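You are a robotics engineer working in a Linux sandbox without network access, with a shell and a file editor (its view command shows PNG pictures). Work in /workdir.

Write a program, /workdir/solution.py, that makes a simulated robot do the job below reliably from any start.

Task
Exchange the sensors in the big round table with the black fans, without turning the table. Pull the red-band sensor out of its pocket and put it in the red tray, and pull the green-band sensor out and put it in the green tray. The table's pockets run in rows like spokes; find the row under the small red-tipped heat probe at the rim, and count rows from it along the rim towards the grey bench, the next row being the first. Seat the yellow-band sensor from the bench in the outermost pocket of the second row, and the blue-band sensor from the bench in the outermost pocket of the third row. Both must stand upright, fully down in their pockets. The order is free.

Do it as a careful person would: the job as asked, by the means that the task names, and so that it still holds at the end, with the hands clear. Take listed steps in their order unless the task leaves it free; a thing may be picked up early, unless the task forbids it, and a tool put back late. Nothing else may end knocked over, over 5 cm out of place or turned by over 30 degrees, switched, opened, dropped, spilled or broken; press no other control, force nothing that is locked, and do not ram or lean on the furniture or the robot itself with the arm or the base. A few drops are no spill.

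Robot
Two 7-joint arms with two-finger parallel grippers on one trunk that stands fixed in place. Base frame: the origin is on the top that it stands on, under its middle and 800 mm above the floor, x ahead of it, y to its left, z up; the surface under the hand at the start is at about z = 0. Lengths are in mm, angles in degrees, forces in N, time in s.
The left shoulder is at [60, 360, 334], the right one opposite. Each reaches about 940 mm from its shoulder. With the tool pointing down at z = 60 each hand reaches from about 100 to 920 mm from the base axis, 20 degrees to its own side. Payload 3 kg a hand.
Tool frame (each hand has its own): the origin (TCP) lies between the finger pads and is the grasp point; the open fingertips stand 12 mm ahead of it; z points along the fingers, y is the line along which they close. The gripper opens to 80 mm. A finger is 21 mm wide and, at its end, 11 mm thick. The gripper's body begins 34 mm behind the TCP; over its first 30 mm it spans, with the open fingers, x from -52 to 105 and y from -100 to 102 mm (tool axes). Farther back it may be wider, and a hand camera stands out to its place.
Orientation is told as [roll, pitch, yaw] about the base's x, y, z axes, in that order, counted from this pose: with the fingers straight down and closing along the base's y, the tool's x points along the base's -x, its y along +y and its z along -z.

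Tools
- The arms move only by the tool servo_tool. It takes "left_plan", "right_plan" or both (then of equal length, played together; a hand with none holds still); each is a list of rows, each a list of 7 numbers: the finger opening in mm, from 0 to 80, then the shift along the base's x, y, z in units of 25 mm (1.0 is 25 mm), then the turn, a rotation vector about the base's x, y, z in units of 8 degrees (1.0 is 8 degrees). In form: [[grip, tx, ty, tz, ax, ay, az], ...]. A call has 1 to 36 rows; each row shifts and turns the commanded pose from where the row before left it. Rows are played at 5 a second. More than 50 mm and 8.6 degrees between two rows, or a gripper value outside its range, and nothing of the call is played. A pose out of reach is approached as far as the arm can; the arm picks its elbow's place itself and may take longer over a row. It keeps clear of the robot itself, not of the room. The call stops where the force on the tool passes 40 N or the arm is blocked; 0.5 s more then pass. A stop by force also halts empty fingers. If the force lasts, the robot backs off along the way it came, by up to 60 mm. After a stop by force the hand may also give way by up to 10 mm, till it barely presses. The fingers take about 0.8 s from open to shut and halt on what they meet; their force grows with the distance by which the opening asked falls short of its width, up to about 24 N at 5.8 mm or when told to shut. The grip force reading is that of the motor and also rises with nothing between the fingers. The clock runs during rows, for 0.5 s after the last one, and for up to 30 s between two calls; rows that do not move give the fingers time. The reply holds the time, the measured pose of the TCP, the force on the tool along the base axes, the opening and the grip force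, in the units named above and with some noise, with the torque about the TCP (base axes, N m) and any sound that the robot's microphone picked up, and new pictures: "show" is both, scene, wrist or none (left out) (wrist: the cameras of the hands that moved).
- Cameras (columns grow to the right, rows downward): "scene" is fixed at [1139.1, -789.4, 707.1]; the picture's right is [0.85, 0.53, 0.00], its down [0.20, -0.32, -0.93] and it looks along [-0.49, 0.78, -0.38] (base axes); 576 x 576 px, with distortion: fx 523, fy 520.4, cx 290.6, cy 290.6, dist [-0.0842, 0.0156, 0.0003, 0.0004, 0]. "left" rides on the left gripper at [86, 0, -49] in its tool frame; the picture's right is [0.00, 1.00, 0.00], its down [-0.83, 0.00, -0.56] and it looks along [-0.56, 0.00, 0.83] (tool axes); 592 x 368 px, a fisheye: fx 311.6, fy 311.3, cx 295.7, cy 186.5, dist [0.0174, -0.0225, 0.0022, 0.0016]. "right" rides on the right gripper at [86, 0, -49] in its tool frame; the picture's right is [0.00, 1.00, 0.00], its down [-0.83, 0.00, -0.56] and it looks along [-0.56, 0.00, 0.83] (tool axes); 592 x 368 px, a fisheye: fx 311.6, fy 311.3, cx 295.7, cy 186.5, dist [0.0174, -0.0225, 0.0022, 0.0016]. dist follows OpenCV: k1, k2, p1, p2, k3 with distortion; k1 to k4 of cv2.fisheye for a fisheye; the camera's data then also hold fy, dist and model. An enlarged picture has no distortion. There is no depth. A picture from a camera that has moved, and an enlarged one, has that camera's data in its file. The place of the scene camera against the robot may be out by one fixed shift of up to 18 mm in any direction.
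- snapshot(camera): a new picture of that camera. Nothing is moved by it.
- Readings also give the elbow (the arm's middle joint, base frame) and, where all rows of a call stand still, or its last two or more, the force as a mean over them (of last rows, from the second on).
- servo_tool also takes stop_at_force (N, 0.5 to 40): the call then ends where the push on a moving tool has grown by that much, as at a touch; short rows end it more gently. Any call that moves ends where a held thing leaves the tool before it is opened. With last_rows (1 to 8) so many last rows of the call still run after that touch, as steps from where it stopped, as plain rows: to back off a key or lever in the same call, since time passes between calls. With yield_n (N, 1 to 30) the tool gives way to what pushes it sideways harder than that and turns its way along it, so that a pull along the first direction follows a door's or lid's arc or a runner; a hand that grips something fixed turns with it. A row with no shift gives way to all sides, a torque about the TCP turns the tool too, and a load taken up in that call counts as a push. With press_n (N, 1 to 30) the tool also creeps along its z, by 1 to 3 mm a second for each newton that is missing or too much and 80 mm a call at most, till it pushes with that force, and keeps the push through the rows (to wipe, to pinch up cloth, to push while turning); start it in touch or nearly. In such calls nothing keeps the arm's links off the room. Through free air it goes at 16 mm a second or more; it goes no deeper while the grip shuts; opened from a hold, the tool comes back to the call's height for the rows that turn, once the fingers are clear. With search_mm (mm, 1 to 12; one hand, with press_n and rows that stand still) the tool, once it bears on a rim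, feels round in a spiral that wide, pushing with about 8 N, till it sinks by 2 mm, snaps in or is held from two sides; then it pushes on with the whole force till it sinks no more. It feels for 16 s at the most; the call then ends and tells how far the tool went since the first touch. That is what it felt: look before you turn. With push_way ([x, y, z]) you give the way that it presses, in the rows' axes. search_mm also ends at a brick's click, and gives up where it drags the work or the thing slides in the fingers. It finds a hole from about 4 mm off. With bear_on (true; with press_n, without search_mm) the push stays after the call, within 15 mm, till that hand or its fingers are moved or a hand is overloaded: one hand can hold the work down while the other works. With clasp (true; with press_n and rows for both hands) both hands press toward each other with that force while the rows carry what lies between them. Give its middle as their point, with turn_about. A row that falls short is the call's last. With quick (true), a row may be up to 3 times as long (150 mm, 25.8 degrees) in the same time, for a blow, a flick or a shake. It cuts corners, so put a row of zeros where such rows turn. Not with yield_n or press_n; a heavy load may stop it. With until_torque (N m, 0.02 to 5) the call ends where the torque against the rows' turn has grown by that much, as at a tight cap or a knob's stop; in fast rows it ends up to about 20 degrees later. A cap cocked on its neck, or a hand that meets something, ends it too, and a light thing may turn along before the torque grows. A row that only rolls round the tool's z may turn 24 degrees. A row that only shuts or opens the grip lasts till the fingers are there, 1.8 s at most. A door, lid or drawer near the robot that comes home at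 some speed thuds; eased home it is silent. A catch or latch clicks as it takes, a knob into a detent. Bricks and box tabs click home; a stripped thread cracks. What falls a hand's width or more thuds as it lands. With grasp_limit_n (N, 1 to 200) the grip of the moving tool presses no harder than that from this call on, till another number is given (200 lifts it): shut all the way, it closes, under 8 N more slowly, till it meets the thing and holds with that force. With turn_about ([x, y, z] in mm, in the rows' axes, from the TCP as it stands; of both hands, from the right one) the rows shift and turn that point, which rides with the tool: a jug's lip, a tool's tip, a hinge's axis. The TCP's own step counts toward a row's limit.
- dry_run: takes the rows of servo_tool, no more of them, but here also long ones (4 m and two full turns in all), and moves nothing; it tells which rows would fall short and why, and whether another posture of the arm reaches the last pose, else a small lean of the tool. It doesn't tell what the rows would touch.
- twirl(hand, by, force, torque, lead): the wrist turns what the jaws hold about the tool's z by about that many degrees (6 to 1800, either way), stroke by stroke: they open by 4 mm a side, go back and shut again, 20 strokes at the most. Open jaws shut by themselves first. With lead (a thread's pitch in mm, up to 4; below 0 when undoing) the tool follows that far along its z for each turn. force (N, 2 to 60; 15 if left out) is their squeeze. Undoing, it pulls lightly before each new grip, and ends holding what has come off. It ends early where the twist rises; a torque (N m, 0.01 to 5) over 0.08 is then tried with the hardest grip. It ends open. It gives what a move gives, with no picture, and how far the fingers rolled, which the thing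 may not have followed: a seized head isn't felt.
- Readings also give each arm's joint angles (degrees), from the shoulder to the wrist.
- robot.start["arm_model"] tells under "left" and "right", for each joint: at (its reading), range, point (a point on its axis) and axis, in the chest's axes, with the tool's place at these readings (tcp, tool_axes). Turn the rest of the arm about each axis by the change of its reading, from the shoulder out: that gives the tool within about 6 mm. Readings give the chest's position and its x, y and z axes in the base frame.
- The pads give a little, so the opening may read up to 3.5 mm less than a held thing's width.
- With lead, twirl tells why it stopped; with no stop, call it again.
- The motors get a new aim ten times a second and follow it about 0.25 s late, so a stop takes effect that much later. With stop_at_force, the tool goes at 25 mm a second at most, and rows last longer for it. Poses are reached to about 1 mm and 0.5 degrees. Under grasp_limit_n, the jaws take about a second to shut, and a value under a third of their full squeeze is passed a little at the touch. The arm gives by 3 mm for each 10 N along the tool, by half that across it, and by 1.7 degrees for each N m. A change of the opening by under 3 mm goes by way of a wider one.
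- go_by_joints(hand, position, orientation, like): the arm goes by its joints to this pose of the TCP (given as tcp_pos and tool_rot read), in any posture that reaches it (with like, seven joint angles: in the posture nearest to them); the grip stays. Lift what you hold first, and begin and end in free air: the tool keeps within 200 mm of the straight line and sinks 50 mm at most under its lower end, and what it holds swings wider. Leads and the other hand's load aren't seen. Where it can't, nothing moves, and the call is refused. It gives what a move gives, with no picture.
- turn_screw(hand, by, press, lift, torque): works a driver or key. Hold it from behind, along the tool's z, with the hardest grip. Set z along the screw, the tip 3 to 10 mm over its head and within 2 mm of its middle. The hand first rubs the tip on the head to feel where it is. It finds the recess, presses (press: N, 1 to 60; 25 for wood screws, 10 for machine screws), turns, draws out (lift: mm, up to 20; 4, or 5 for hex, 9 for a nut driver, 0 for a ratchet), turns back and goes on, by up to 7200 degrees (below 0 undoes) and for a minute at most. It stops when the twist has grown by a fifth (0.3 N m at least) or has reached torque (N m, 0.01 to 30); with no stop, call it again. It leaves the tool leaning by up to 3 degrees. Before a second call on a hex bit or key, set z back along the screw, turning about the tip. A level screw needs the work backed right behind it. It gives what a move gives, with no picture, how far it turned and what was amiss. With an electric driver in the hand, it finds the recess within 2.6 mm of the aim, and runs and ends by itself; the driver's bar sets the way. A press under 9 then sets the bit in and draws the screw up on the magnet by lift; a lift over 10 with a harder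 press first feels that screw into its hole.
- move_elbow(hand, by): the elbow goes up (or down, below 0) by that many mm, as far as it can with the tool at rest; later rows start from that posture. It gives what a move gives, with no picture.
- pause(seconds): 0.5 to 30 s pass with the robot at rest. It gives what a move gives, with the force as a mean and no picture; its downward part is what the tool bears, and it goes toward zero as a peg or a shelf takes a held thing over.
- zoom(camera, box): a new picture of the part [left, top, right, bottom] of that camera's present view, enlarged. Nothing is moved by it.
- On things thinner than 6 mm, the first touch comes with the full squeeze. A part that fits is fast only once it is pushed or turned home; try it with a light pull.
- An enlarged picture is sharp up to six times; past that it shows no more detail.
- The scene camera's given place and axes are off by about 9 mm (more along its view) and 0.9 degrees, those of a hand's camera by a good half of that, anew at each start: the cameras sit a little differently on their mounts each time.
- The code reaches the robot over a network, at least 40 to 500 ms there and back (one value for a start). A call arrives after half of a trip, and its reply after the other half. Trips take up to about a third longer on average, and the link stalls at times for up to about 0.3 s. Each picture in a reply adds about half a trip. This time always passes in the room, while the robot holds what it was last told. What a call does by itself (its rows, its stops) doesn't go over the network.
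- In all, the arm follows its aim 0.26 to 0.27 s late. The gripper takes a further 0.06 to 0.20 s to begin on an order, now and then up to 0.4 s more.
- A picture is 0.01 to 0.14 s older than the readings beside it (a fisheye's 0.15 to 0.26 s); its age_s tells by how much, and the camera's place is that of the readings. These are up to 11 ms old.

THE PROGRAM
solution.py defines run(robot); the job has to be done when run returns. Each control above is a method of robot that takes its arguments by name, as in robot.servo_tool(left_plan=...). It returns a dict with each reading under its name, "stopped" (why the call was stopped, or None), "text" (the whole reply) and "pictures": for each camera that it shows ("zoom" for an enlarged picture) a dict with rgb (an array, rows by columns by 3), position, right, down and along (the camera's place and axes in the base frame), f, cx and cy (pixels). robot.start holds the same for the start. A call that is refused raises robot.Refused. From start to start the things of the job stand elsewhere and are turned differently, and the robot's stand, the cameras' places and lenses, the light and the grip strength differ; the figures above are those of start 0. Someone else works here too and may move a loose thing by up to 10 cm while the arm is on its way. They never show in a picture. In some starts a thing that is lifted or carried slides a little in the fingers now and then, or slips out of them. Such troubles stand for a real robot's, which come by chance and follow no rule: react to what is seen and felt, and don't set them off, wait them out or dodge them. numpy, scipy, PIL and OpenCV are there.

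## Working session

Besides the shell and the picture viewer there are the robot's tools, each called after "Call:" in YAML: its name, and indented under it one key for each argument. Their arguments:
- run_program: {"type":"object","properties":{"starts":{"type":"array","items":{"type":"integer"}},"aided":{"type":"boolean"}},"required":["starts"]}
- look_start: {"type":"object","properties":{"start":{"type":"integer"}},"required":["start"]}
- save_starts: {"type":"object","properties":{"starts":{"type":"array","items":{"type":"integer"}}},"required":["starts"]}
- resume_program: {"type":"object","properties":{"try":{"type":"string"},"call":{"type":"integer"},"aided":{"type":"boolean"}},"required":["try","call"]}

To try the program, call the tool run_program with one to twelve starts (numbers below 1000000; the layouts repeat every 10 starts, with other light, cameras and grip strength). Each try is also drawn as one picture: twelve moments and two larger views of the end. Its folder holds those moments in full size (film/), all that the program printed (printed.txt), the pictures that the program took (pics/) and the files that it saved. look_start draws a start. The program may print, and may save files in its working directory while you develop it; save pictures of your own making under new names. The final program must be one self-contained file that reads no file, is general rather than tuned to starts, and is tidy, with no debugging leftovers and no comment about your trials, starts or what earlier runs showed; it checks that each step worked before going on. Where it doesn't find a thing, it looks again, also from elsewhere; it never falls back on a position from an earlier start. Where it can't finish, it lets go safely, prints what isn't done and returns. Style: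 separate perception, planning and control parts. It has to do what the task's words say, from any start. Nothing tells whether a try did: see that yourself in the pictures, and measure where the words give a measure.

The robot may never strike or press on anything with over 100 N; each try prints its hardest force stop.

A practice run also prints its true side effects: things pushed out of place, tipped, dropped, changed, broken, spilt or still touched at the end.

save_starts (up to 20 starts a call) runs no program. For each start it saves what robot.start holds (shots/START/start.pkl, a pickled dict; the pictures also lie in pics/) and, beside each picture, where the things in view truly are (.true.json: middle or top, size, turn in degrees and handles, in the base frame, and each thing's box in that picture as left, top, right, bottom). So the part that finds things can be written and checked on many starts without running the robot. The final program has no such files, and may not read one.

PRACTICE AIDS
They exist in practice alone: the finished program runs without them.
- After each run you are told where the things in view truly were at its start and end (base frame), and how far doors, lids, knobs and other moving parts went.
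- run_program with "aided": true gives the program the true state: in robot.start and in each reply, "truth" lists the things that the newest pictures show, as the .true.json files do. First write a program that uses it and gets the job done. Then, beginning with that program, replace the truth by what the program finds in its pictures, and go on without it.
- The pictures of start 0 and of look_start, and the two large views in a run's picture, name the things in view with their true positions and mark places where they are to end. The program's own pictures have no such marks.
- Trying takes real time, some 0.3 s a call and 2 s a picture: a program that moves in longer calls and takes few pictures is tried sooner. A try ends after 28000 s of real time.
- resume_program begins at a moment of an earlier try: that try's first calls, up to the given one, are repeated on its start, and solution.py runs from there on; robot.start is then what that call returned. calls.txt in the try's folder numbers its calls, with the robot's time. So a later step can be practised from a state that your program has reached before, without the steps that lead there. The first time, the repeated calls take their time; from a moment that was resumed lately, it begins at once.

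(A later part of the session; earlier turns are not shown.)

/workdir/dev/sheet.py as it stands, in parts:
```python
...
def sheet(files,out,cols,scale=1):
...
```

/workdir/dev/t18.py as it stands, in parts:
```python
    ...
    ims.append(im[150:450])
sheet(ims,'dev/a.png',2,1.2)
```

View /workdir/start0/pics/000_scene.png

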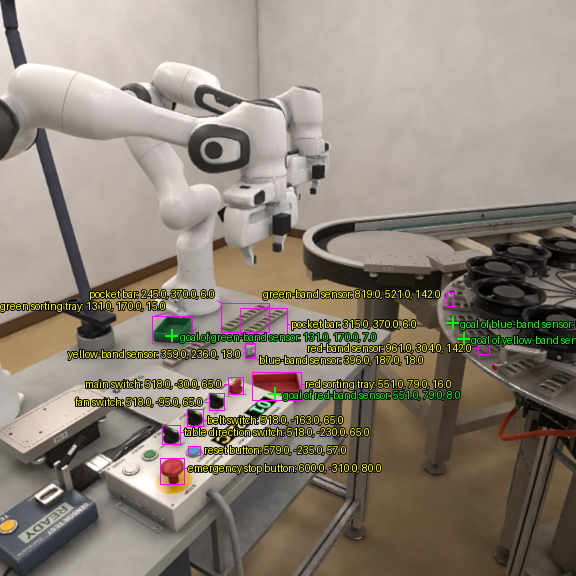

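Call:
run_program:
  starts: [31,32,33,34,36,37,38,39]

```text
start 31: the program ran to its end; ended at 391 s after 191 calls; force stops 0; side effects: none; picture: runs/010_start31/film.png
truly, at the start (base frame, mm): red-band sensor middle [961.0, 304.0, 142.0], turned -41.0 degrees; red sorting tray middle [389.0, 123.0, 15.0], turned 100.0 degrees; green-band sensor middle [819.0, 521.0, 142.0], turned -70.0 degrees; green sorting tray middle [157.0, 7.0, 15.0], turned 87.0 degrees; yellow-band sensor middle [583.0, 355.0, 18.0], turned -32.0 degrees; fifth outer pocket top [901.0, 367.0, 124.0], turned -142.0 degrees; blue-band sensor middle [605.0, 230.0, 18.0], turned 18.0 degrees; fourth outer pocket top [853.0, 440.0, 124.0], turned -152.0 degrees; main switch middle [518.0, -30.0, 65.0], turned to 90.0 degrees (shut 0.0, open 90.0); fan switch middle [518.0, -95.0, 65.0], turned to 0.0 degrees (shut 0.0, open 120.0); belt switch middle [518.0, -163.0, 65.0], turned to 0.0 degrees (shut -50.0, open 50.0); table direction switch middle [518.0, -230.0, 65.0], turned to 0.0 degrees (shut 0.0, open 90.0); reset button middle [579.0, -235.0, 57.0], slid to -0.0 (shut 0.0, open 4.0); bench scale middle [335.0, -85.0, 9.0], turned -90.0 degrees; index button middle [518.0, -287.0, 57.0], slid to -0.0 (shut 0.0, open 4.0); emergency stop button middle [600.0, -310.0, 80.0], slid to 0.0 (shut 0.0, open 8.0)
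truly, at the end (base frame, mm): red-band sensor middle [386.0, 130.0, 10.0], turned -100.0 degrees; red sorting tray middle [389.0, 123.0, 15.0], turned 100.0 degrees; green-band sensor middle [150.0, 10.0, 10.0], turned -108.0 degrees; green sorting tray middle [157.0, 7.0, 15.0], turned 87.0 degrees; yellow-band sensor middle [901.0, 367.0, 142.0], turned 129.0 degrees; fifth outer pocket top [901.0, 367.0, 124.0], turned -142.0 degrees; blue-band sensor middle [853.0, 441.0, 142.0], turned -62.0 degrees; fourth outer pocket top [853.0, 440.0, 124.0], turned -152.0 degrees; fan impeller middle [974.0, 450.0, 209.0], turned to 0.0 degrees (shut 0.0, open 360.0); round fan middle [974.0, 450.0, 203.0], turned -158.0 degrees; fan impeller middle [913.0, 618.0, 209.0], turned to -0.0 degrees (shut 0.0, open 360.0); round fan middle [913.0, 618.0, 203.0], turned -170.0 degrees; tester contact arm middle [442.0, -392.0, 99.0], turned to 150.0 degrees (shut 0.0, open 150.0); fan impeller middle [1110.0, 339.0, 209.0], turned to 0.0 degrees (shut 0.0, open 360.0); round fan middle [1110.0, 339.0, 203.0], turned -175.0 degrees; home button middle [518.0, -333.0, 57.0], slid to -0.0 (shut 0.0, open 4.0)
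truly, parts that move: main switch turns from 0 (shut) to 90 (open) degrees: 90 at the start, 90 to 90 on the way, 90 at the end; fan switch turns from 0 (shut) to 120 (open) degrees: 0 at the start, 0 to 0 on the way, 0 at the end; belt switch turns from -50 (shut) to 50 (open) degrees: 0 at the start, 0 to 0 on the way, 0 at the end; table direction switch turns from 0 (shut) to 90 (open) degrees: 0 at the start, 0 to 0 on the way, 0 at the end; reset button slides from 0 (shut) to 4 (open) mm: -0 at the start, -0 to -0 on the way, -0 at the end; index button slides from 0 (shut) to 4 (open) mm: -0 at the start, -0 to -0 on the way, -0 at the end; emergency stop button slides from 0 (shut) to 8 (open) mm: 0 at the start, 0 to 0 on the way, 0 at the end; tester contact arm turns from 0 (shut) to 150 (open) degrees: 150 at the start, 150 to 150 on the way, 150 at the end
[ 0.6 -0.2 -1.3] 0.1802038264453074
[-0.6  0.5 -0.6] 0.09510386689461993

start 32: the program crashed; ended at 156 s after 71 calls; force stops 0; side effects: sensor is still touched; picture: runs/010_start32/film.png
truly, at the start (base frame, mm): red-band sensor middle [961.0, 254.0, 142.0], turned -41.0 degrees; red sorting tray middle [567.0, 112.0, 15.0], turned 132.0 degrees; green-band sensor middle [820.0, 471.0, 142.0], turned -70.0 degrees; green sorting tray middle [345.0, 35.0, 15.0], turned -90.0 degrees; yellow-band sensor middle [412.0, 76.0, 18.0], turned 150.0 degrees; fifth outer pocket top [901.0, 317.0, 124.0], turned -142.0 degrees; blue-band sensor middle [398.0, 170.0, 18.0], turned -105.0 degrees; fourth outer pocket top [853.0, 390.0, 124.0], turned -152.0 degrees; main switch middle [518.0, -80.0, 65.0], turned to 90.0 degrees (shut 0.0, open 90.0); fan switch middle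 [518.0, -145.0, 65.0], turned to 0.0 degrees (shut 0.0, open 120.0); pocket bar middle [315.0, 320.0, 6.0], turned -90.0 degrees; belt switch middle [518.0, -213.0, 65.0], turned to 0.0 degrees (shut -50.0, open 50.0); pocket bar middle [245.0, 320.0, 6.0], turned -90.0 degrees; table direction switch middle [518.0, -280.0, 65.0], turned to 0.0 degrees (shut 0.0, open 90.0); reset button middle [579.0, -285.0, 57.0], slid to -0.0 (shut 0.0, open 4.0)
truly, at the end (base frame, mm): red-band sensor middle [925.0, 227.0, 189.0], turned -40.0 degrees; red sorting tray middle [567.0, 112.0, 15.0], turned 132.0 degrees; green-band sensor middle [820.0, 471.0, 142.0], turned -70.0 degrees; green sorting tray middle [345.0, 35.0, 15.0], turned -90.0 degrees; yellow-band sensor middle [412.0, 76.0, 18.0], turned 150.0 degrees; fifth outer pocket top [901.0, 317.0, 124.0], turned -142.0 degrees; blue-band sensor middle [398.0, 170.0, 18.0], turned -105.0 degrees; fourth outer pocket top [853.0, 390.0, 124.0], turned -152.0 degrees; round fan middle [974.0, 400.0, 203.0], turned -158.0 degrees; fan impeller middle [974.0, 400.0, 209.0], turned to 0.0 degrees (shut 0.0, open 360.0); round fan middle [1110.0, 289.0, 203.0], turned -175.0 degrees; fan impeller middle [1110.0, 289.0, 209.0], turned to 0.0 degrees (shut 0.0, open 360.0); tester contact arm middle [442.0, -442.0, 99.0], turned to 150.0 degrees (shut 0.0, open 150.0); round fan middle [913.0, 568.0, 203.0], turned -170.0 degrees; fan impeller middle [913.0, 568.0, 209.0], turned to -0.0 degrees (shut 0.0, open 360.0); home button middle [518.0, -383.0, 57.0], slid to -0.0 (shut 0.0, open 4.0)
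truly, parts that move: main switch turns from 0 (shut) to 90 (open) degrees: 90 at the start, 90 to 90 on the way, 90 at the end; fan switch turns from 0 (shut) to 120 (open) degrees: 0 at the start, 0 to 0 on the way, 0 at the end; belt switch turns from -50 (shut) to 50 (open) degrees: 0 at the start, 0 to 0 on the way, 0 at the end; table direction switch turns from 0 (shut) to 90 (open) degrees: 0 at the start, 0 to 0 on the way, 0 at the end; reset button slides from 0 (shut) to 4 (open) mm: -0 at the start, -0 to -0 on the way, -0 at the end; tester contact arm turns from 0 (shut) to 150 (open) degrees: 150 at the start, 150 to 150 on the way, 150 at the end; home button slides from 0 (shut) to 4 (open) mm: -0 at the start, -0 to -0 on the way, -0 at the end; index button slides from 0 (shut) to 4 (open) mm: -0 at the start, -0 to -0 on the way, -0 at the end
Traceback (most recent call last):
  File "solution.py", line 1505, in run
    _run(robot)
    ~~~~^^^^^^^
  File "solution.py", line 1465, in run
    Job(robot).work()
    ~~~~~~~~~~~~~~~^^
  File "solution.py", line 1455, in work
    self.put_in_tray(colour)
    ~~~~~~~~~~~~~~~~^^^^^^^^
  File "solution.py", line 1388, in put_in_tray
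    pilot.travel(way.joints)
    ~~~~~~~~~~~~^^^^^^^^^^^^
  File "solution.py", line 1165, in travel
    self._check(self.hand.swing(posture), before)
    ~~~~~~~~~~~^^^^^^^^^^^^^^^^^^^^^^^^^^^^^^^^^^
  File "solution.py", line 1475, in g
    try: r=f(self,*a,**k)
           ~^^^^^^^^^^^^^
  File "solution.py", line 1140, in _check
    raise Trouble(f"the arm did not get to its place ({self.hand.reading['stopped']})")
<run_path>.Trouble: the arm did not get to its place (None)

start 33: the program crashed; ended at 312 s after 156 calls; force stops 0; side effects: none; picture: runs/010_start33/film.png
truly, at the start (base frame, mm): red-band sensor middle [961.0, 354.0, 142.0], turned -41.0 degrees; red sorting tray middle [443.0, 214.0, 15.0], turned -166.0 degrees; green-band sensor middle [820.0, 571.0, 142.0], turned -70.0 degrees; green sorting tray middle [120.0, 127.0, 15.0], turned -159.0 degrees; yellow-band sensor middle [367.0, 550.0, 18.0], turned 54.0 degrees; fifth outer pocket top [901.0, 417.0, 124.0], turned -142.0 degrees; blue-band sensor middle [536.0, 491.0, 18.0], turned 95.0 degrees; fourth outer pocket top [853.0, 490.0, 124.0], turned -152.0 degrees; main switch middle [518.0, 20.0, 65.0], turned to 90.0 degrees (shut 0.0, open 90.0); fan switch middle [518.0, -45.0, 65.0], turned to 0.0 degrees (shut 0.0, open 120.0); belt switch middle [518.0, -113.0, 65.0], turned to 0.0 degrees (shut -50.0, open 50.0); table direction switch middle [518.0, -180.0, 65.0], turned to 0.0 degrees (shut 0.0, open 90.0); reset button middle [579.0, -185.0, 57.0], slid to -0.0 (shut 0.0, open 4.0); bench scale middle [335.0, -35.0, 9.0], turned -90.0 degrees; index button middle [518.0, -237.0, 57.0], slid to -0.0 (shut 0.0, open 4.0); emergency stop button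 middle [600.0, -260.0, 80.0], slid to 0.0 (shut 0.0, open 8.0)
truly, at the end (base frame, mm): red-band sensor middle [444.0, 215.0, 10.0], turned 165.0 degrees; red sorting tray middle [443.0, 214.0, 15.0], turned -166.0 degrees; green-band sensor middle [122.0, 126.0, 22.0], turned 36.0 degrees; green sorting tray middle [120.0, 127.0, 15.0], turned -159.0 degrees; yellow-band sensor middle [902.0, 417.0, 142.0], turned -51.0 degrees; fifth outer pocket top [901.0, 417.0, 124.0], turned -142.0 degrees; blue-band sensor middle [546.0, 492.0, 18.0], turned 95.0 degrees; fourth outer pocket top [853.0, 490.0, 124.0], turned -152.0 degrees; pocket bar middle [315.0, 420.0, 6.0], turned -90.0 degrees; tester contact arm middle [442.0, -342.0, 99.0], turned to 150.0 degrees (shut 0.0, open 150.0); pocket bar middle [245.0, 420.0, 6.0], turned -90.0 degrees; work carrier middle [560.0, 841.0, 93.0], turned -155.0 degrees; test button middle [442.0, -478.0, 42.0], slid to -0.0 (shut 0.0, open 4.0); sensor tester middle [460.0, -435.0, 46.0], turned -90.0 degrees; home button middle [518.0, -283.0, 57.0], slid to -0.0 (shut 0.0, open 4.0); work carrier middle [279.0, -270.0, 37.0], turned -90.0 degrees
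truly, parts that move: main switch turns from 0 (shut) to 90 (open) degrees: 90 at the start, 90 to 90 on the way, 90 at the end; fan switch turns from 0 (shut) to 120 (open) degrees: 0 at the start, 0 to 0 on the way, 0 at the end; belt switch turns from -50 (shut) to 50 (open) degrees: 0 at the start, 0 to 0 on the way, 0 at the end; table direction switch turns from 0 (shut) to 90 (open) degrees: 0 at the start, 0 to 0 on the way, 0 at the end; reset button slides from 0 (shut) to 4 (open) mm: -0 at the start, -0 to -0 on the way, -0 at the end; index button slides from 0 (shut) to 4 (open) mm: -0 at the start, -0 to -0 on the way, -0 at the end; emergency stop button slides from 0 (shut) to 8 (open) mm: 0 at the start, 0 to 0 on the way, 0 at the end; tester contact arm turns from 0 (shut) to 150 (open) degrees: 150 at the start, 150 to 150 on the way, 150 at the end
[ 0.8  0.4 -1.1] 0.002599989023537387
Traceback (most recent call last):
  File "solution.py", line 1505, in run
    _run(robot)
    ~~~~^^^^^^^
  File "solution.py", line 1465, in run
    Job(robot).work()
    ~~~~~~~~~~~~~~~^^
  File "solution.py", line 1457, in work
    self.seat(colour)
    ~~~~~~~~~^^^^^^^^
  File "solution.py", line 1406, in seat
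    grasp = self.take(colour, lambda: self.planner.pick_to_seat(colour, self.seats[colour]))
  File "solution.py", line 1363, in take
    pilot.go(way.hover, 10.0)
    ~~~~~~~~^^^^^^^^^^^^^^^^^
  File "solution.py", line 1144, in go
    self._check(self.hand.line(pose, step, touch), before)
    ~~~~~~~~~~~^^^^^^^^^^^^^^^^^^^^^^^^^^^^^^^^^^^^^^^^^^^
  File "solution.py", line 1475, in g
    try: r=f(self,*a,**k)
           ~^^^^^^^^^^^^^
  File "solution.py", line 1138, in _check
    raise Trouble(f"the {colour} sensor slipped out of the fingers")
<run_path>.Trouble: the blue sensor slipped out of the fingers

start 34: the program crashed; ended at 249 s after 131 calls; force stops 0; side effects: yellow sensor is still touched; picture: runs/010_start34/film.png
truly, at the start (base frame, mm): red-band sensor middle [961.0, 304.0, 142.0], turned -41.0 degrees; red sorting tray middle [524.0, 119.0, 15.0], turned 47.0 degrees; green-band sensor middle [819.0, 521.0, 142.0], turned -70.0 degrees; green sorting tray middle [375.0, 199.0, 15.0], turned 8.0 degrees; yellow-band sensor middle [628.0, 206.0, 18.0], turned -5.0 degrees; fifth outer pocket top [901.0, 367.0, 124.0], turned -142.0 degrees; blue-band sensor middle [415.0, 297.0, 18.0], turned 133.0 degrees; fourth outer pocket top [853.0, 440.0, 124.0], turned -152.0 degrees; main switch middle [518.0, -30.0, 65.0], turned to 90.0 degrees (shut 0.0, open 90.0); fan switch middle [518.0, -95.0, 65.0], turned to 0.0 degrees (shut 0.0, open 120.0); belt switch middle [518.0, -163.0, 65.0], turned to 0.0 degrees (shut -50.0, open 50.0); table direction switch middle [518.0, -230.0, 65.0], turned to 0.0 degrees (shut 0.0, open 90.0); reset button middle [579.0, -235.0, 57.0], slid to -0.0 (shut 0.0, open 4.0);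 emergency stop button middle [600.0, -310.0, 80.0], slid to 0.0 (shut 0.0, open 8.0); index button middle [518.0, -287.0, 57.0], slid to -0.0 (shut 0.0, open 4.0); bench scale middle [335.0, -85.0, 9.0], turned -90.0 degrees
truly, at the end (base frame, mm): red-band sensor middle [526.0, 114.0, 10.0], turned 35.0 degrees; red sorting tray middle [524.0, 119.0, 15.0], turned 47.0 degrees; green-band sensor middle [375.0, 198.0, 10.0], turned 38.0 degrees; green sorting tray middle [375.0, 199.0, 15.0], turned 8.0 degrees; yellow-band sensor middle [631.0, 238.0, 82.0], turned -5.0 degrees; fifth outer pocket top [901.0, 367.0, 124.0], turned -142.0 degrees; blue-band sensor middle [415.0, 297.0, 18.0], turned 133.0 degrees; fourth outer pocket top [853.0, 440.0, 124.0], turned -152.0 degrees; tester contact arm middle [442.0, -392.0, 99.0], turned to 150.0 degrees (shut 0.0, open 150.0); main switch middle [518.0, -30.0, 65.0], turned to 90.0 degrees (shut 0.0, open 90.0); pocket bar middle [315.0, 370.0, 6.0], turned -90.0 degrees; fan switch middle [518.0, -95.0, 65.0], turned to 0.0 degrees (shut 0.0, open 120.0); home button middle [518.0, -333.0, 57.0], slid to -0.0 (shut 0.0, open 4.0); test button middle [442.0, -528.0, 42.0], slid to -0.0 (shut 0.0, open 4.0); work carrier middle [279.0, -320.0, 37.0], turned -90.0 degrees; sensor tester middle [460.0, -485.0, 46.0], turned -90.0 degrees
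truly, parts that move: main switch turns from 0 (shut) to 90 (open) degrees: 90 at the start, 90 to 90 on the way, 90 at the end; fan switch turns from 0 (shut) to 120 (open) degrees: 0 at the start, 0 to 0 on the way, 0 at the end; belt switch turns from -50 (shut) to 50 (open) degrees: 0 at the start, 0 to 0 on the way, 0 at the end; table direction switch turns from 0 (shut) to 90 (open) degrees: 0 at the start, 0 to 0 on the way, 0 at the end; reset button slides from 0 (shut) to 4 (open) mm: -0 at the start, -0 to -0 on the way, -0 at the end; emergency stop button slides from 0 (shut) to 8 (open) mm: 0 at the start, 0 to 0 on the way, 0 at the end; index button slides from 0 (shut) to 4 (open) mm: -0 at the start, -0 to -0 on the way, -0 at the end; tester contact arm turns from 0 (shut) to 150 (open) degrees: 150 at the start, 150 to 150 on the way, 150 at the end
Traceback (most recent call last):
  File "solution.py", line 1505, in run
    _run(robot)
    ~~~~^^^^^^^
  File "solution.py", line 1465, in run
    Job(robot).work()
    ~~~~~~~~~~~~~~~^^
  File "solution.py", line 1457, in work
    self.seat(colour)
    ~~~~~~~~~^^^^^^^^
  File "solution.py", line 1413, in seat
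    pilot.travel(way.joints)
    ~~~~~~~~~~~~^^^^^^^^^^^^
  File "solution.py", line 1165, in travel
    self._check(self.hand.swing(posture), before)
    ~~~~~~~~~~~^^^^^^^^^^^^^^^^^^^^^^^^^^^^^^^^^^
  File "solution.py", line 1475, in g
    try: r=f(self,*a,**k)
           ~^^^^^^^^^^^^^
  File "solution.py", line 1140, in _check
    raise Trouble(f"the arm did not get to its place ({self.hand.reading['stopped']})")
<run_path>.Trouble: the arm did not get to its place (None)

start 36: the program crashed; ended at 349 s after 186 calls; force stops 0; side effects: yellow sensor is still touched; picture: runs/010_start36/film.png
truly, at the start (base frame, mm): red-band sensor middle [961.0, 204.0, 142.0], turned -41.0 degrees; red sorting tray middle [479.0, 17.0, 15.0], turned -128.0 degrees; green-band sensor middle [819.0, 421.0, 142.0], turned -70.0 degrees; green sorting tray middle [427.0, 177.0, 15.0], turned -52.0 degrees; yellow-band sensor middle [523.0, 247.0, 18.0], turned 100.0 degrees; fifth outer pocket top [901.0, 267.0, 124.0], turned -142.0 degrees; blue-band sensor middle [582.0, 242.0, 18.0], turned -21.0 degrees; fourth outer pocket top [853.0, 340.0, 124.0], turned -152.0 degrees; main switch middle [518.0, -130.0, 65.0], turned to 90.0 degrees (shut 0.0, open 90.0); work carrier middle [560.0, 691.0, 93.0], turned -155.0 degrees; fan switch middle [518.0, -195.0, 65.0], turned to 0.0 degrees (shut 0.0, open 120.0); belt switch middle [518.0, -263.0, 65.0], turned to 0.0 degrees (shut -50.0, open 50.0)
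truly, at the end (base frame, mm): red-band sensor middle [474.0, 12.0, 10.0], turned 36.0 degrees; red sorting tray middle [479.0, 17.0, 15.0], turned -128.0 degrees; green-band sensor middle [419.0, 176.0, 10.0], turned -82.0 degrees; green sorting tray middle [427.0, 177.0, 15.0], turned -52.0 degrees; yellow-band sensor middle [881.0, 251.0, 210.0], turned 129.0 degrees; fifth outer pocket top [901.0, 267.0, 124.0], turned -142.0 degrees; blue-band sensor middle [582.0, 242.0, 18.0], turned -21.0 degrees; fourth outer pocket top [853.0, 340.0, 124.0], turned -152.0 degrees; fan impeller middle [974.0, 350.0, 209.0], turned to 0.0 degrees (shut 0.0, open 360.0); round fan middle [974.0, 350.0, 203.0], turned -158.0 degrees; fan impeller middle [1110.0, 239.0, 209.0], turned to 0.0 degrees (shut 0.0, open 360.0); round fan middle [1110.0, 239.0, 203.0], turned -175.0 degrees; fan impeller middle [913.0, 518.0, 209.0], turned to -0.0 degrees (shut 0.0, open 360.0); round fan middle [913.0, 518.0, 203.0], turned -170.0 degrees; tester contact arm middle [442.0, -492.0, 99.0], turned to 150.0 degrees (shut 0.0, open 150.0); home button middle [518.0, -433.0, 57.0], slid to -0.0 (shut 0.0, open 4.0)
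truly, parts that move: main switch turns from 0 (shut) to 90 (open) degrees: 90 at the start, 90 to 90 on the way, 90 at the end; fan switch turns from 0 (shut) to 120 (open) degrees: 0 at the start, 0 to 0 on the way, 0 at the end; belt switch turns from -50 (shut) to 50 (open) degrees: 0 at the start, 0 to 0 on the way, 0 at the end; tester contact arm turns from 0 (shut) to 150 (open) degrees: 150 at the start, 150 to 150 on the way, 150 at the end; home button slides from 0 (shut) to 4 (open) mm: -0 at the start, -0 to -0 on the way, -0 at the end; index button slides from 0 (shut) to 4 (open) mm: -0 at the start, -0 to -0 on the way, -0 at the end; table direction switch turns from 0 (shut) to 90 (open) degrees: 0 at the start, 0 to 0 on the way, 0 at the end; emergency stop button slides from 0 (shut) to 8 (open) mm: 0 at the start, 0 to 0 on the way, 0 at the end
Traceback (most recent call last):
  File "solution.py", line 1505, in run
    _run(robot)
    ~~~~^^^^^^^
  File "solution.py", line 1465, in run
    Job(robot).work()
    ~~~~~~~~~~~~~~~^^
  File "solution.py", line 1457, in work
    self.seat(colour)
    ~~~~~~~~~^^^^^^^^
  File "solution.py", line 1423, in seat
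    raise Trouble(f"the {colour} sensor did not go into its pocket")
<run_path>.Trouble: the yellow sensor did not go into its pocket

start 37: the program ran to its end; ended at 526 s after 229 calls; force stops 0; side effects: none; picture: runs/010_start37/film.png
truly, at the start (base frame, mm): red-band sensor middle [961.0, 354.0, 142.0], turned -41.0 degrees; red sorting tray middle [547.0, 133.0, 16.0], turned -149.0 degrees; green-band sensor middle [819.0, 571.0, 142.0], turned -70.0 degrees; green sorting tray middle [115.0, 159.0, 15.0], turned 113.0 degrees; yellow-band sensor middle [349.0, 222.0, 18.0], turned -42.0 degrees; fifth outer pocket top [901.0, 417.0, 124.0], turned -142.0 degrees; blue-band sensor middle [326.0, 562.0, 18.0], turned 5.0 degrees; fourth outer pocket top [853.0, 490.0, 124.0], turned -152.0 degrees; main switch middle [518.0, 20.0, 65.0], turned to 90.0 degrees (shut 0.0, open 90.0); fan switch middle [518.0, -45.0, 65.0], turned to 0.0 degrees (shut 0.0, open 120.0); belt switch middle [518.0, -113.0, 65.0], turned to 0.0 degrees (shut -50.0, open 50.0); reset button middle [579.0, -185.0, 57.0], slid to -0.0 (shut 0.0, open 4.0); table direction switch middle [518.0, -180.0, 65.0], turned to 0.0 degrees (shut 0.0, open 90.0); emergency stop button middle [600.0, -260.0, 80.0], slid to 0.0 (shut 0.0, open 8.0); index button middle [518.0, -237.0, 57.0], slid to -0.0 (shut 0.0, open 4.0); bench scale middle [335.0, -35.0, 9.0], turned -90.0 degrees
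truly, at the end (base frame, mm): red-band sensor middle [546.0, 132.0, 11.0], turned 7.0 degrees; red sorting tray middle [547.0, 133.0, 16.0], turned -149.0 degrees; green-band sensor middle [117.0, 160.0, 22.0], turned 23.0 degrees; green sorting tray middle [115.0, 159.0, 15.0], turned 113.0 degrees; yellow-band sensor middle [901.0, 417.0, 142.0], turned 129.0 degrees; fifth outer pocket top [901.0, 417.0, 124.0], turned -142.0 degrees; blue-band sensor middle [853.0, 490.0, 142.0], turned 118.0 degrees; fourth outer pocket top [853.0, 490.0, 124.0], turned -152.0 degrees; fan impeller middle [974.0, 500.0, 209.0], turned to 0.0 degrees (shut 0.0, open 360.0); round fan middle [974.0, 500.0, 203.0], turned -158.0 degrees; fan impeller middle [913.0, 668.0, 209.0], turned to -0.0 degrees (shut 0.0, open 360.0); round fan middle [913.0, 668.0, 203.0], turned -170.0 degrees; tester contact arm middle [442.0, -342.0, 99.0], turned to 150.0 degrees (shut 0.0, open 150.0); fan impeller middle [1110.0, 389.0, 209.0], turned to 0.0 degrees (shut 0.0, open 360.0); round fan middle [1110.0, 389.0, 203.0], turned -175.0 degrees; test button middle [442.0, -478.0, 42.0], slid to -0.0 (shut 0.0, open 4.0)
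truly, parts that move: main switch turns from 0 (shut) to 90 (open) degrees: 90 at the start, 90 to 90 on the way, 90 at the end; fan switch turns from 0 (shut) to 120 (open) degrees: 0 at the start, 0 to 0 on the way, 0 at the end; belt switch turns from -50 (shut) to 50 (open) degrees: 0 at the start, 0 to 0 on the way, 0 at the end; reset button slides from 0 (shut) to 4 (open) mm: -0 at the start, -0 to -0 on the way, -0 at the end; table direction switch turns from 0 (shut) to 90 (open) degrees: 0 at the start, 0 to 0 on the way, 0 at the end; emergency stop button slides from 0 (shut) to 8 (open) mm: 0 at the start, 0 to 0 on the way, 0 at the end; index button slides from 0 (shut) to 4 (open) mm: -0 at the start, -0 to -0 on the way, -0 at the end; tester contact arm turns from 0 (shut) to 150 (open) degrees: 150 at the start, 150 to 150 on the way, 150 at the end
[ 0.4 -0.4 -1.2] 0.10579792396400602
[ 0.4  0.  -1.3] 179.95340699576715

start 38: the program ran to its end; ended at 426 s after 190 calls; force stops 0; side effects: none; picture: runs/010_start38/film.png
truly, at the start (base frame, mm): red-band sensor middle [911.0, 304.0, 142.0], turned -41.0 degrees; red sorting tray middle [489.0, 159.0, 15.0], turned 135.0 degrees; green-band sensor middle [770.0, 521.0, 142.0], turned -70.0 degrees; green sorting tray middle [289.0, 191.0, 15.0], turned 93.0 degrees; yellow-band sensor middle [535.0, 408.0, 18.0], turned -83.0 degrees; fifth outer pocket top [851.0, 367.0, 124.0], turned -142.0 degrees; blue-band sensor middle [565.0, 333.0, 18.0], turned 143.0 degrees; fourth outer pocket top [803.0, 440.0, 124.0], turned -152.0 degrees; pocket bar middle [265.0, 370.0, 6.0], turned -90.0 degrees; main switch middle [468.0, -30.0, 65.0], turned to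 90.0 degrees (shut 0.0, open 90.0); fan switch middle [468.0, -95.0, 65.0], turned to 0.0 degrees (shut 0.0, open 120.0); pocket bar middle [195.0, 370.0, 6.0], turned -90.0 degrees; belt switch middle [468.0, -163.0, 65.0], turned to 0.0 degrees (shut -50.0, open 50.0); work carrier middle [510.0, 791.0, 93.0], turned -155.0 degrees; table direction switch middle [468.0, -230.0, 65.0], turned to 0.0 degrees (shut 0.0, open 90.0); reset button middle [529.0, -235.0, 57.0], slid to -0.0 (shut 0.0, open 4.0)
truly, at the end (base frame, mm): red-band sensor middle [493.0, 152.0, 10.0], turned 116.0 degrees; red sorting tray middle [489.0, 159.0, 15.0], turned 135.0 degrees; green-band sensor middle [301.0, 188.0, 22.0], turned 78.0 degrees; green sorting tray middle [289.0, 191.0, 15.0], turned 93.0 degrees; yellow-band sensor middle [852.0, 367.0, 142.0], turned 129.0 degrees; fifth outer pocket top [851.0, 367.0, 124.0], turned -142.0 degrees; blue-band sensor middle [803.0, 440.0, 142.0], turned 118.0 degrees; fourth outer pocket top [803.0, 440.0, 124.0], turned -152.0 degrees; fan impeller middle [924.0, 450.0, 209.0], turned to 0.0 degrees (shut 0.0, open 360.0); round fan middle [924.0, 450.0, 203.0], turned -158.0 degrees; fan impeller middle [1060.0, 339.0, 209.0], turned to 0.0 degrees (shut 0.0, open 360.0); round fan middle [1060.0, 339.0, 203.0], turned -175.0 degrees; fan impeller middle [863.0, 618.0, 209.0], turned to -0.0 degrees (shut 0.0, open 360.0); round fan middle [863.0, 618.0, 203.0], turned -170.0 degrees; tester contact arm middle [392.0, -392.0, 99.0], turned to 150.0 degrees (shut 0.0, open 150.0); home button middle [468.0, -333.0, 57.0], slid to -0.0 (shut 0.0, open 4.0)
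truly, parts that move: main switch turns from 0 (shut) to 90 (open) degrees: 90 at the start, 90 to 90 on the way, 90 at the end; fan switch turns from 0 (shut) to 120 (open) degrees: 0 at the start, 0 to 0 on the way, 0 at the end; belt switch turns from -50 (shut) to 50 (open) degrees: 0 at the start, 0 to 0 on the way, 0 at the end; table direction switch turns from 0 (shut) to 90 (open) degrees: 0 at the start, 0 to 0 on the way, 0 at the end; reset button slides from 0 (shut) to 4 (open) mm: -0 at the start, -0 to -0 on the way, -0 at the end; tester contact arm turns from 0 (shut) to 150 (open) degrees: 150 at the start, 150 to 150 on the way, 150 at the end; home button slides from 0 (shut) to 4 (open) mm: -0 at the start, -0 to -0 on the way, -0 at the end; emergency stop button slides from 0 (shut) to 8 (open) mm: 0 at the start, 0 to 0 on the way, 0 at the end
[ 0.2 -0.4 -0.8] 179.78340388413795
[ 0.6  0.8 -1.3] 0.05120274311129436

start 39: the program crashed; ended at 364 s after 172 calls; force stops 0; side effects: none; picture: runs/010_start39/film.png
truly, at the start (base frame, mm): red-band sensor middle [938.0, 266.0, 138.0], turned -127.0 degrees; red sorting tray middle [619.0, 201.0, 15.0], turned 106.0 degrees; green-band sensor middle [820.0, 471.0, 142.0], turned -70.0 degrees; green sorting tray middle [376.0, 113.0, 15.0], turned -88.0 degrees; yellow-band sensor middle [415.0, 250.0, 18.0], turned 138.0 degrees; fifth outer pocket top [901.0, 317.0, 124.0], turned -142.0 degrees; blue-band sensor middle [396.0, 289.0, 18.0], turned -17.0 degrees; fourth outer pocket top [853.0, 390.0, 124.0], turned -152.0 degrees; main switch middle [518.0, -80.0, 65.0], turned to 90.0 degrees (shut 0.0, open 90.0); work carrier middle [560.0, 741.0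, 93.0], turned -155.0 degrees; fan switch middle [518.0, -145.0, 65.0], turned to 0.0 degrees (shut 0.0, open 120.0); pocket bar middle [315.0, 320.0, 6.0], turned -90.0 degrees; belt switch middle [518.0, -213.0, 65.0], turned to 0.0 degrees (shut -50.0, open 50.0)
truly, at the end (base frame, mm): red-band sensor middle [617.0, 198.0, 18.0], turned -153.0 degrees; red sorting tray middle [620.0, 201.0, 15.0], turned 106.0 degrees; green-band sensor middle [369.0, 116.0, 10.0], turned -118.0 degrees; green sorting tray middle [376.0, 113.0, 15.0], turned -88.0 degrees; yellow-band sensor middle [438.0, 274.0, 18.0], turned 137.0 degrees; fifth outer pocket top [901.0, 317.0, 124.0], turned -142.0 degrees; blue-band sensor middle [853.0, 390.0, 142.0], turned 119.0 degrees; fourth outer pocket top [853.0, 390.0, 124.0], turned -152.0 degrees; pocket bar middle [315.0, 320.0, 6.0], turned -90.0 degrees; pocket bar middle [245.0, 320.0, 6.0], turned -90.0 degrees; tester contact arm middle [442.0, -442.0, 99.0], turned to 150.0 degrees (shut 0.0, open 150.0); home button middle [518.0, -383.0, 57.0], slid to -0.0 (shut 0.0, open 4.0); pocket bar middle [245.0, 80.0, 6.0], turned -90.0 degrees; index button middle [518.0, -337.0, 57.0], slid to -0.0 (shut 0.0, open 4.0); work carrier middle [279.0, -370.0, 37.0], turned -90.0 degrees; table direction switch middle [518.0, -280.0, 65.0], turned to 0.0 degrees (shut 0.0, open 90.0)
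truly, parts that move: main switch turns from 0 (shut) to 90 (open) degrees: 90 at the start, 90 to 90 on the way, 90 at the end; fan switch turns from 0 (shut) to 120 (open) degrees: 0 at the start, 0 to 0 on the way, 0 at the end; belt switch turns from -50 (shut) to 50 (open) degrees: 0 at the start, 0 to 0 on the way, 0 at the end; tester contact arm turns from 0 (shut) to 150 (open) degrees: 150 at the start, 150 to 150 on the way, 150 at the end; home button slides from 0 (shut) to 4 (open) mm: -0 at the start, -0 to -0 on the way, -0 at the end; index button slides from 0 (shut) to 4 (open) mm: -0 at the start, -0 to -0 on the way, -0 at the end; table direction switch turns from 0 (shut) to 90 (open) degrees: 0 at the start, 0 to 0 on the way, 0 at the end; emergency stop button slides from 0 (shut) to 8 (open) mm: 0 at the start, 0 to 0 on the way, 0 at the end
[ 0.3  0.2 -1. ] 0.8577301233399565
Traceback (most recent call last):
  File "solution.py", line 1505, in run
    _run(robot)
    ~~~~^^^^^^^
  File "solution.py", line 1465, in run
    Job(robot).work()
    ~~~~~~~~~~~~~~~^^
  File "solution.py", line 1457, in work
    self.seat(colour)
    ~~~~~~~~~^^^^^^^^
  File "solution.py", line 1413, in seat
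    pilot.travel(way.joints)
    ~~~~~~~~~~~~^^^^^^^^^^^^
  File "solution.py", line 1165, in travel
    self._check(self.hand.swing(posture), before)
    ~~~~~~~~~~~^^^^^^^^^^^^^^^^^^^^^^^^^^^^^^^^^^
  File "solution.py", line 1475, in g
    try: r=f(self,*a,**k)
           ~^^^^^^^^^^^^^
  File "solution.py", line 1138, in _check
    raise Trouble(f"the {colour} sensor slipped out of the fingers")
<run_path>.Trouble: the yellow sensor slipped out of the fingers
```

```bash
cd /workdir; for s in 32 33 34 36 39; do echo == $s; tail -n 9 runs/010_start$s/log.txt | cut -c1-260; tail -n 3 runs/010_start$s/calls.txt | cut -c1-700; done; grep -h "load False" runs/010*/log.txt | wc -l;  grep -h "load True" runs/010*/log.txt | wc -l; grep -H survey runs/010*/log.txt | cut -c1-100
```

```text
== 32
#53 survey cam [-5.6 -0.5 -4.6  0.2  0.2 -0. ] table [1295.6  624.3  120. ] -122.1 blue:[397.9 169.1   0.7] y75.1 t0.0 green:[819.4 470.5 124.6] y109.7 t0.0 red:[960.7 252.9 124.8] y138.7 t0.0 yellow:[411.8  75.1   0.8] y150.1 t0.0 red:[567.7 111.6   0. ] y132
  #60 confirm red True [961.  252.9 124.4] y138.9 t0.0
  #63 confirm red True [960.8 252.9 124.3] y138.8 t0.0
#65 t147 close red True w26.0 h36 l65 load [-25.4  -0.   15.8] q[ 12.  78.  -2.  34. -75.  44. -84.]
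  #69 load True [-24.8   0.7  15.8] [ 0.3 -0.4 -0.2] w26.0 at [924.3 225.6 171.6] y139.1 t0.4
 ! _check the arm did not get to its place (None)
68 150.1 s snapshot
69 150.3 s zoom
70 155.7 s servo_tool
== 33
  #139 confirm yellow True [903.3 416.9 124.8] y-51.5 t0.0
pocket [-0.6 -1.5  0.5  1. ] 0.58
  #140 pocket [902.5 417.3 125.8] y-51.5 t0.0
#140 seated yellow True
  #148 confirm blue True [537.  491.4   0.3] y95.1 t0.0
  #151 confirm blue True [537.  491.4   0.6] y95.1 t0.0
#153 t307 close blue True w27.0 h-175 l40 load [-18.   -0.   25.4] q[-12.  42.  -1. 103.  -5.  75.  -5.]
  #155 t311 STOP stopped in row 8 (left hand): the held thing left the tool; the commanded pose is now the measured one at [568.1 493.5  91. ] short [3.4 0.9 4. ] F [0.3 1.1 0.7] w0.4
 ! _check the blue sensor slipped out of the fingers
154 308.6 s servo_tool
155 310.8 s servo_tool
156 312.2 s servo_tool
== 34
  #103 load True [-19.4   0.9  24.4] [-0.   0.5  0. ] w27.0 at [786.7 507.8 184.9] y109.8 t0.3
  #107 load False [-19.4   0.9  24.4] [-0.   0.5  0. ] w27.0 at [390.3 181.4  80.1] y-142.2 t29.5
  #107 tray green [375.  198.1   0. ] y8.1 t0.0
#110 t221 release [382.1 190.6   7.5] y-142.2 t29.5
  #120 confirm yellow True [628.3 206.    0.3] y174.5 t0.0
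  #123 confirm yellow True [628.5 205.8   0.6] y174.6 t0.0
#125 t241 close yellow True w26.8 h-95 l40 load [-18.   -0.   25.4] q[  7.  39.  -0. 112.  61.  47.  41.]
  #129 load True [-18.3  -0.8  26.4] [ 0.1  1.1 -0.1] w26.8 at [631.7 237.3  63.5] y174.7 t1.1
 ! _check the arm did not get to its place (None)
128 245.0 s snapshot
129 245.1 s zoom
130 249.3 s servo_tool
== 36
pocket [2.8 0.4 1.7 1. ] 0.52
  #170 pocket [899.7 266.2 124.7] y-51.6 t0.0
  #171 load True [-14.   -0.1  28.1] [-0.   0.9  0.1] w26.9 at [877.4 250.9 193. ] y126.7 t0.2
  #174 load False [-14.   -0.1  28.1] [-0.   0.9  0.1] w26.9 at [900.  266.2 145.1] y128.4 t0.2
  #177 load True [-13.7  -0.1  28.3] [-0.1  0.9  0.1] w26.9 at [880.9 251.  193.4] y128.3 t0.1
pocket [2.8 0.4 1.7 1. ] 0.51
  #181 pocket [899.8 266.2 124.7] y-51.6 t0.0
  #182 load True [-13.7   0.3  27.4] [-0.1  0.5  0.1] w26.9 at [877.1 251.5 193.5] y127.0 t0.3
  #185 load False [-13.7   0.3  27.4] [-0.1  0.5  0.1] w26.9 at [900.3 267.2 144.2] y128.5 t0.1
184 345.0 s snapshot
185 345.2 s zoom
186 349.0 s servo_tool
== 39
pocket [ 0.2 -0.5  0.8  1. ] 0.62
  #154 pocket [852.9 389.  124.7] y-62.1 t0.0
#154 seated blue True
  #161 confirm yellow True [413.9 248.6  -0.5] y138.0 t0.0
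  #164 confirm yellow True [414.  248.5  -0.2] y138.2 t0.0
#166 t352 close yellow True w26.4 h-132 l40 load [-18.   -0.   25.4] q[  4.  23.   2. 141.  42.  50.  17.]
  #170 load False [-18.   -0.   25.4] [0. 0. 0.] w26.4 at [435.1 272.1  63.7] y138.1 t0.2
  #171 t362 STOP stopped (left hand): the held thing left the tool; the commanded pose is now the measured one at [506.2 295.3  93.4] short [364.9  -0.5 124.9] F [-0.8 -1.3  0.3] w0.0
 ! _check the yellow sensor slipped out of the fingers
170 357.2 s zoom
171 362.2 s go_by_joints
172 363.8 s servo_tool
18
61
runs/010_start31/log.txt:#67 survey cam [ 5.3 -6.1 -9.8  0.2  0.2  0.2] table [1298.8  667.7  120. ]
runs/010_start32/log.txt:#53 survey cam [-5.6 -0.5 -4.6  0.2  0.2 -0. ] table [1295.6  624.3  120. ]
runs/010_start33/log.txt:#53 survey cam [ 2.8  1.9  0.9 -0.3 -0.3  0.3] table [1297.   726.7  120. ]
runs/010_start34/log.txt:#60 survey cam [-2.4  0.5  8.5  0.1  0.5  0.2] table [1294.2  677.1  120. ]
runs/010_start36/log.txt:#64 survey cam [-1.2 -0.6 -6.4  0.   0.1 -0.8] table [1297.6  564.8  120. ]
runs/010_start37/log.txt:#104 survey cam [-0.7 -6.4  1.7  0.  -0.4 -0. ] table [1293.5  729.3  120. 
runs/010_start38/log.txt:#63 survey cam [ 5.4  5.9 -8.5  0.4  0.1  0.5] table [1247.7  673.4  120. ]
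runs/010_start39/log.txt:#64 survey cam [ 1.2 -0.  -2.2  0.   0.1 -0.1] table [1297.9  617.   120. ]
```

```bash
cd /workdir; for d in runs/010_start*; do grep "load False" $d/log.txt | awk -v d=$d '{print d, $1}'; done > /tmp/fl.txt; cat /tmp/fl.txt | tr '\n' ' '; ls runs/010_start36/pics | tail -12; cat runs/010_start36/pics/185_zoom.json
```

```text
runs/010_start31 #114 runs/010_start31 #150 runs/010_start33 #73 runs/010_start34 #77 runs/010_start34 #81 runs/010_start34 #107 runs/010_start36 #141 runs/010_start36 #152 runs/010_start36 #163 runs/010_start36 #174 runs/010_start36 #185 runs/010_start37 #125 runs/010_start37 #187 runs/010_start38 #113 runs/010_start38 #171 runs/010_start39 #82 runs/010_start39 #86 runs/010_start39 #170 210_zoom.json
210_zoom.png
213_left.json
213_left.png
214_zoom.json
214_zoom.png
215_zoom.json
215_zoom.png
218_left.json
218_left.png
219_zoom.json
219_zoom.pngcat: runs/010_start36/pics/185_zoom.json: No such file or directory
```

```bash
cd /workdir; cat > dev/pic.py <<'E'
import glob,os
def pic_of_call(run,n):
    """picture file of call n (calls.txt numbering, start=1?)"""
    L=[l.split() for l in open(f'/workdir/runs/{run}/calls.txt')]
    shots=[int(l[0]) for l in L if l[0].isdigit() and l[3] in('snapshot','zoom')]
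    F=[f for f in sorted(glob.glob(f'/workdir/runs/{run}/pics/*.png')) if not os.path.basename(f).startswith('000')]
    assert len(F)==len(shots),(len(F),len(shots))
    return dict(zip(shots,F)).get(n)
E
head -8 runs/010_start36/calls.txt; python - <<'E'
import sys;sys.path.insert(0,'dev')
from pic import *;from sheet import sheet
import cv2
F=[]
for l in open('/tmp/fl.txt'):
    d,n=l.split();f=pic_of_call(d.split('/')[1],int(n[1:]));print(d,n,f)
    if f:
        im=cv2.resize(cv2.imread(f),(256,256),interpolation=cv2.INTER_AREA);cv2.putText(im,d[-2:]+n,(3,15),0,.5,(0,255,255));F.append(im)
sheet(F,'dev/a.png',6)
E
```

```text
1 3.2 s servo_tool
2 5.0 s go_by_joints
3 6.4 s servo_tool
4 6.6 s snapshot
5 11.0 s zoom
6 11.8 s zoom
7 15.1 s go_by_joints
8 17.3 s servo_tool
runs/010_start31 #114 /workdir/runs/010_start31/pics/142_zoom.png
runs/010_start31 #150 /workdir/runs/010_start31/pics/182_zoom.png
runs/010_start33 #73 /workdir/runs/010_start33/pics/094_zoom.png
runs/010_start34 #77 /workdir/runs/010_start34/pics/097_zoom.png
runs/010_start34 #81 /workdir/runs/010_start34/pics/102_zoom.png
runs/010_start34 #107 /workdir/runs/010_start34/pics/132_zoom.png
runs/010_start36 #141 /workdir/runs/010_start36/pics/171_zoom.png
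runs/010_start36 #152 /workdir/runs/010_start36/pics/183_zoom.png
runs/010_start36 #163 /workdir/runs/010_start36/pics/195_zoom.png
runs/010_start36 #174 /workdir/runs/010_start36/pics/207_zoom.png
runs/010_start36 #185 /workdir/runs/010_start36/pics/219_zoom.png
runs/010_start37 #125 /workdir/runs/010_start37/pics/155_zoom.png
runs/010_start37 #187 /workdir/runs/010_start37/pics/224_zoom.png
runs/010_start38 #113 /workdir/runs/010_start38/pics/141_zoom.png
runs/010_start38 #171 /workdir/runs/010_start38/pics/205_zoom.png
runs/010_start39 #82 /workdir/runs/010_start39/pics/104_zoom.png
runs/010_start39 #86 /workdir/runs/010_start39/pics/109_zoom.png
runs/010_start39 #170 /workdir/runs/010_start39/pics/203_zoom.png
```

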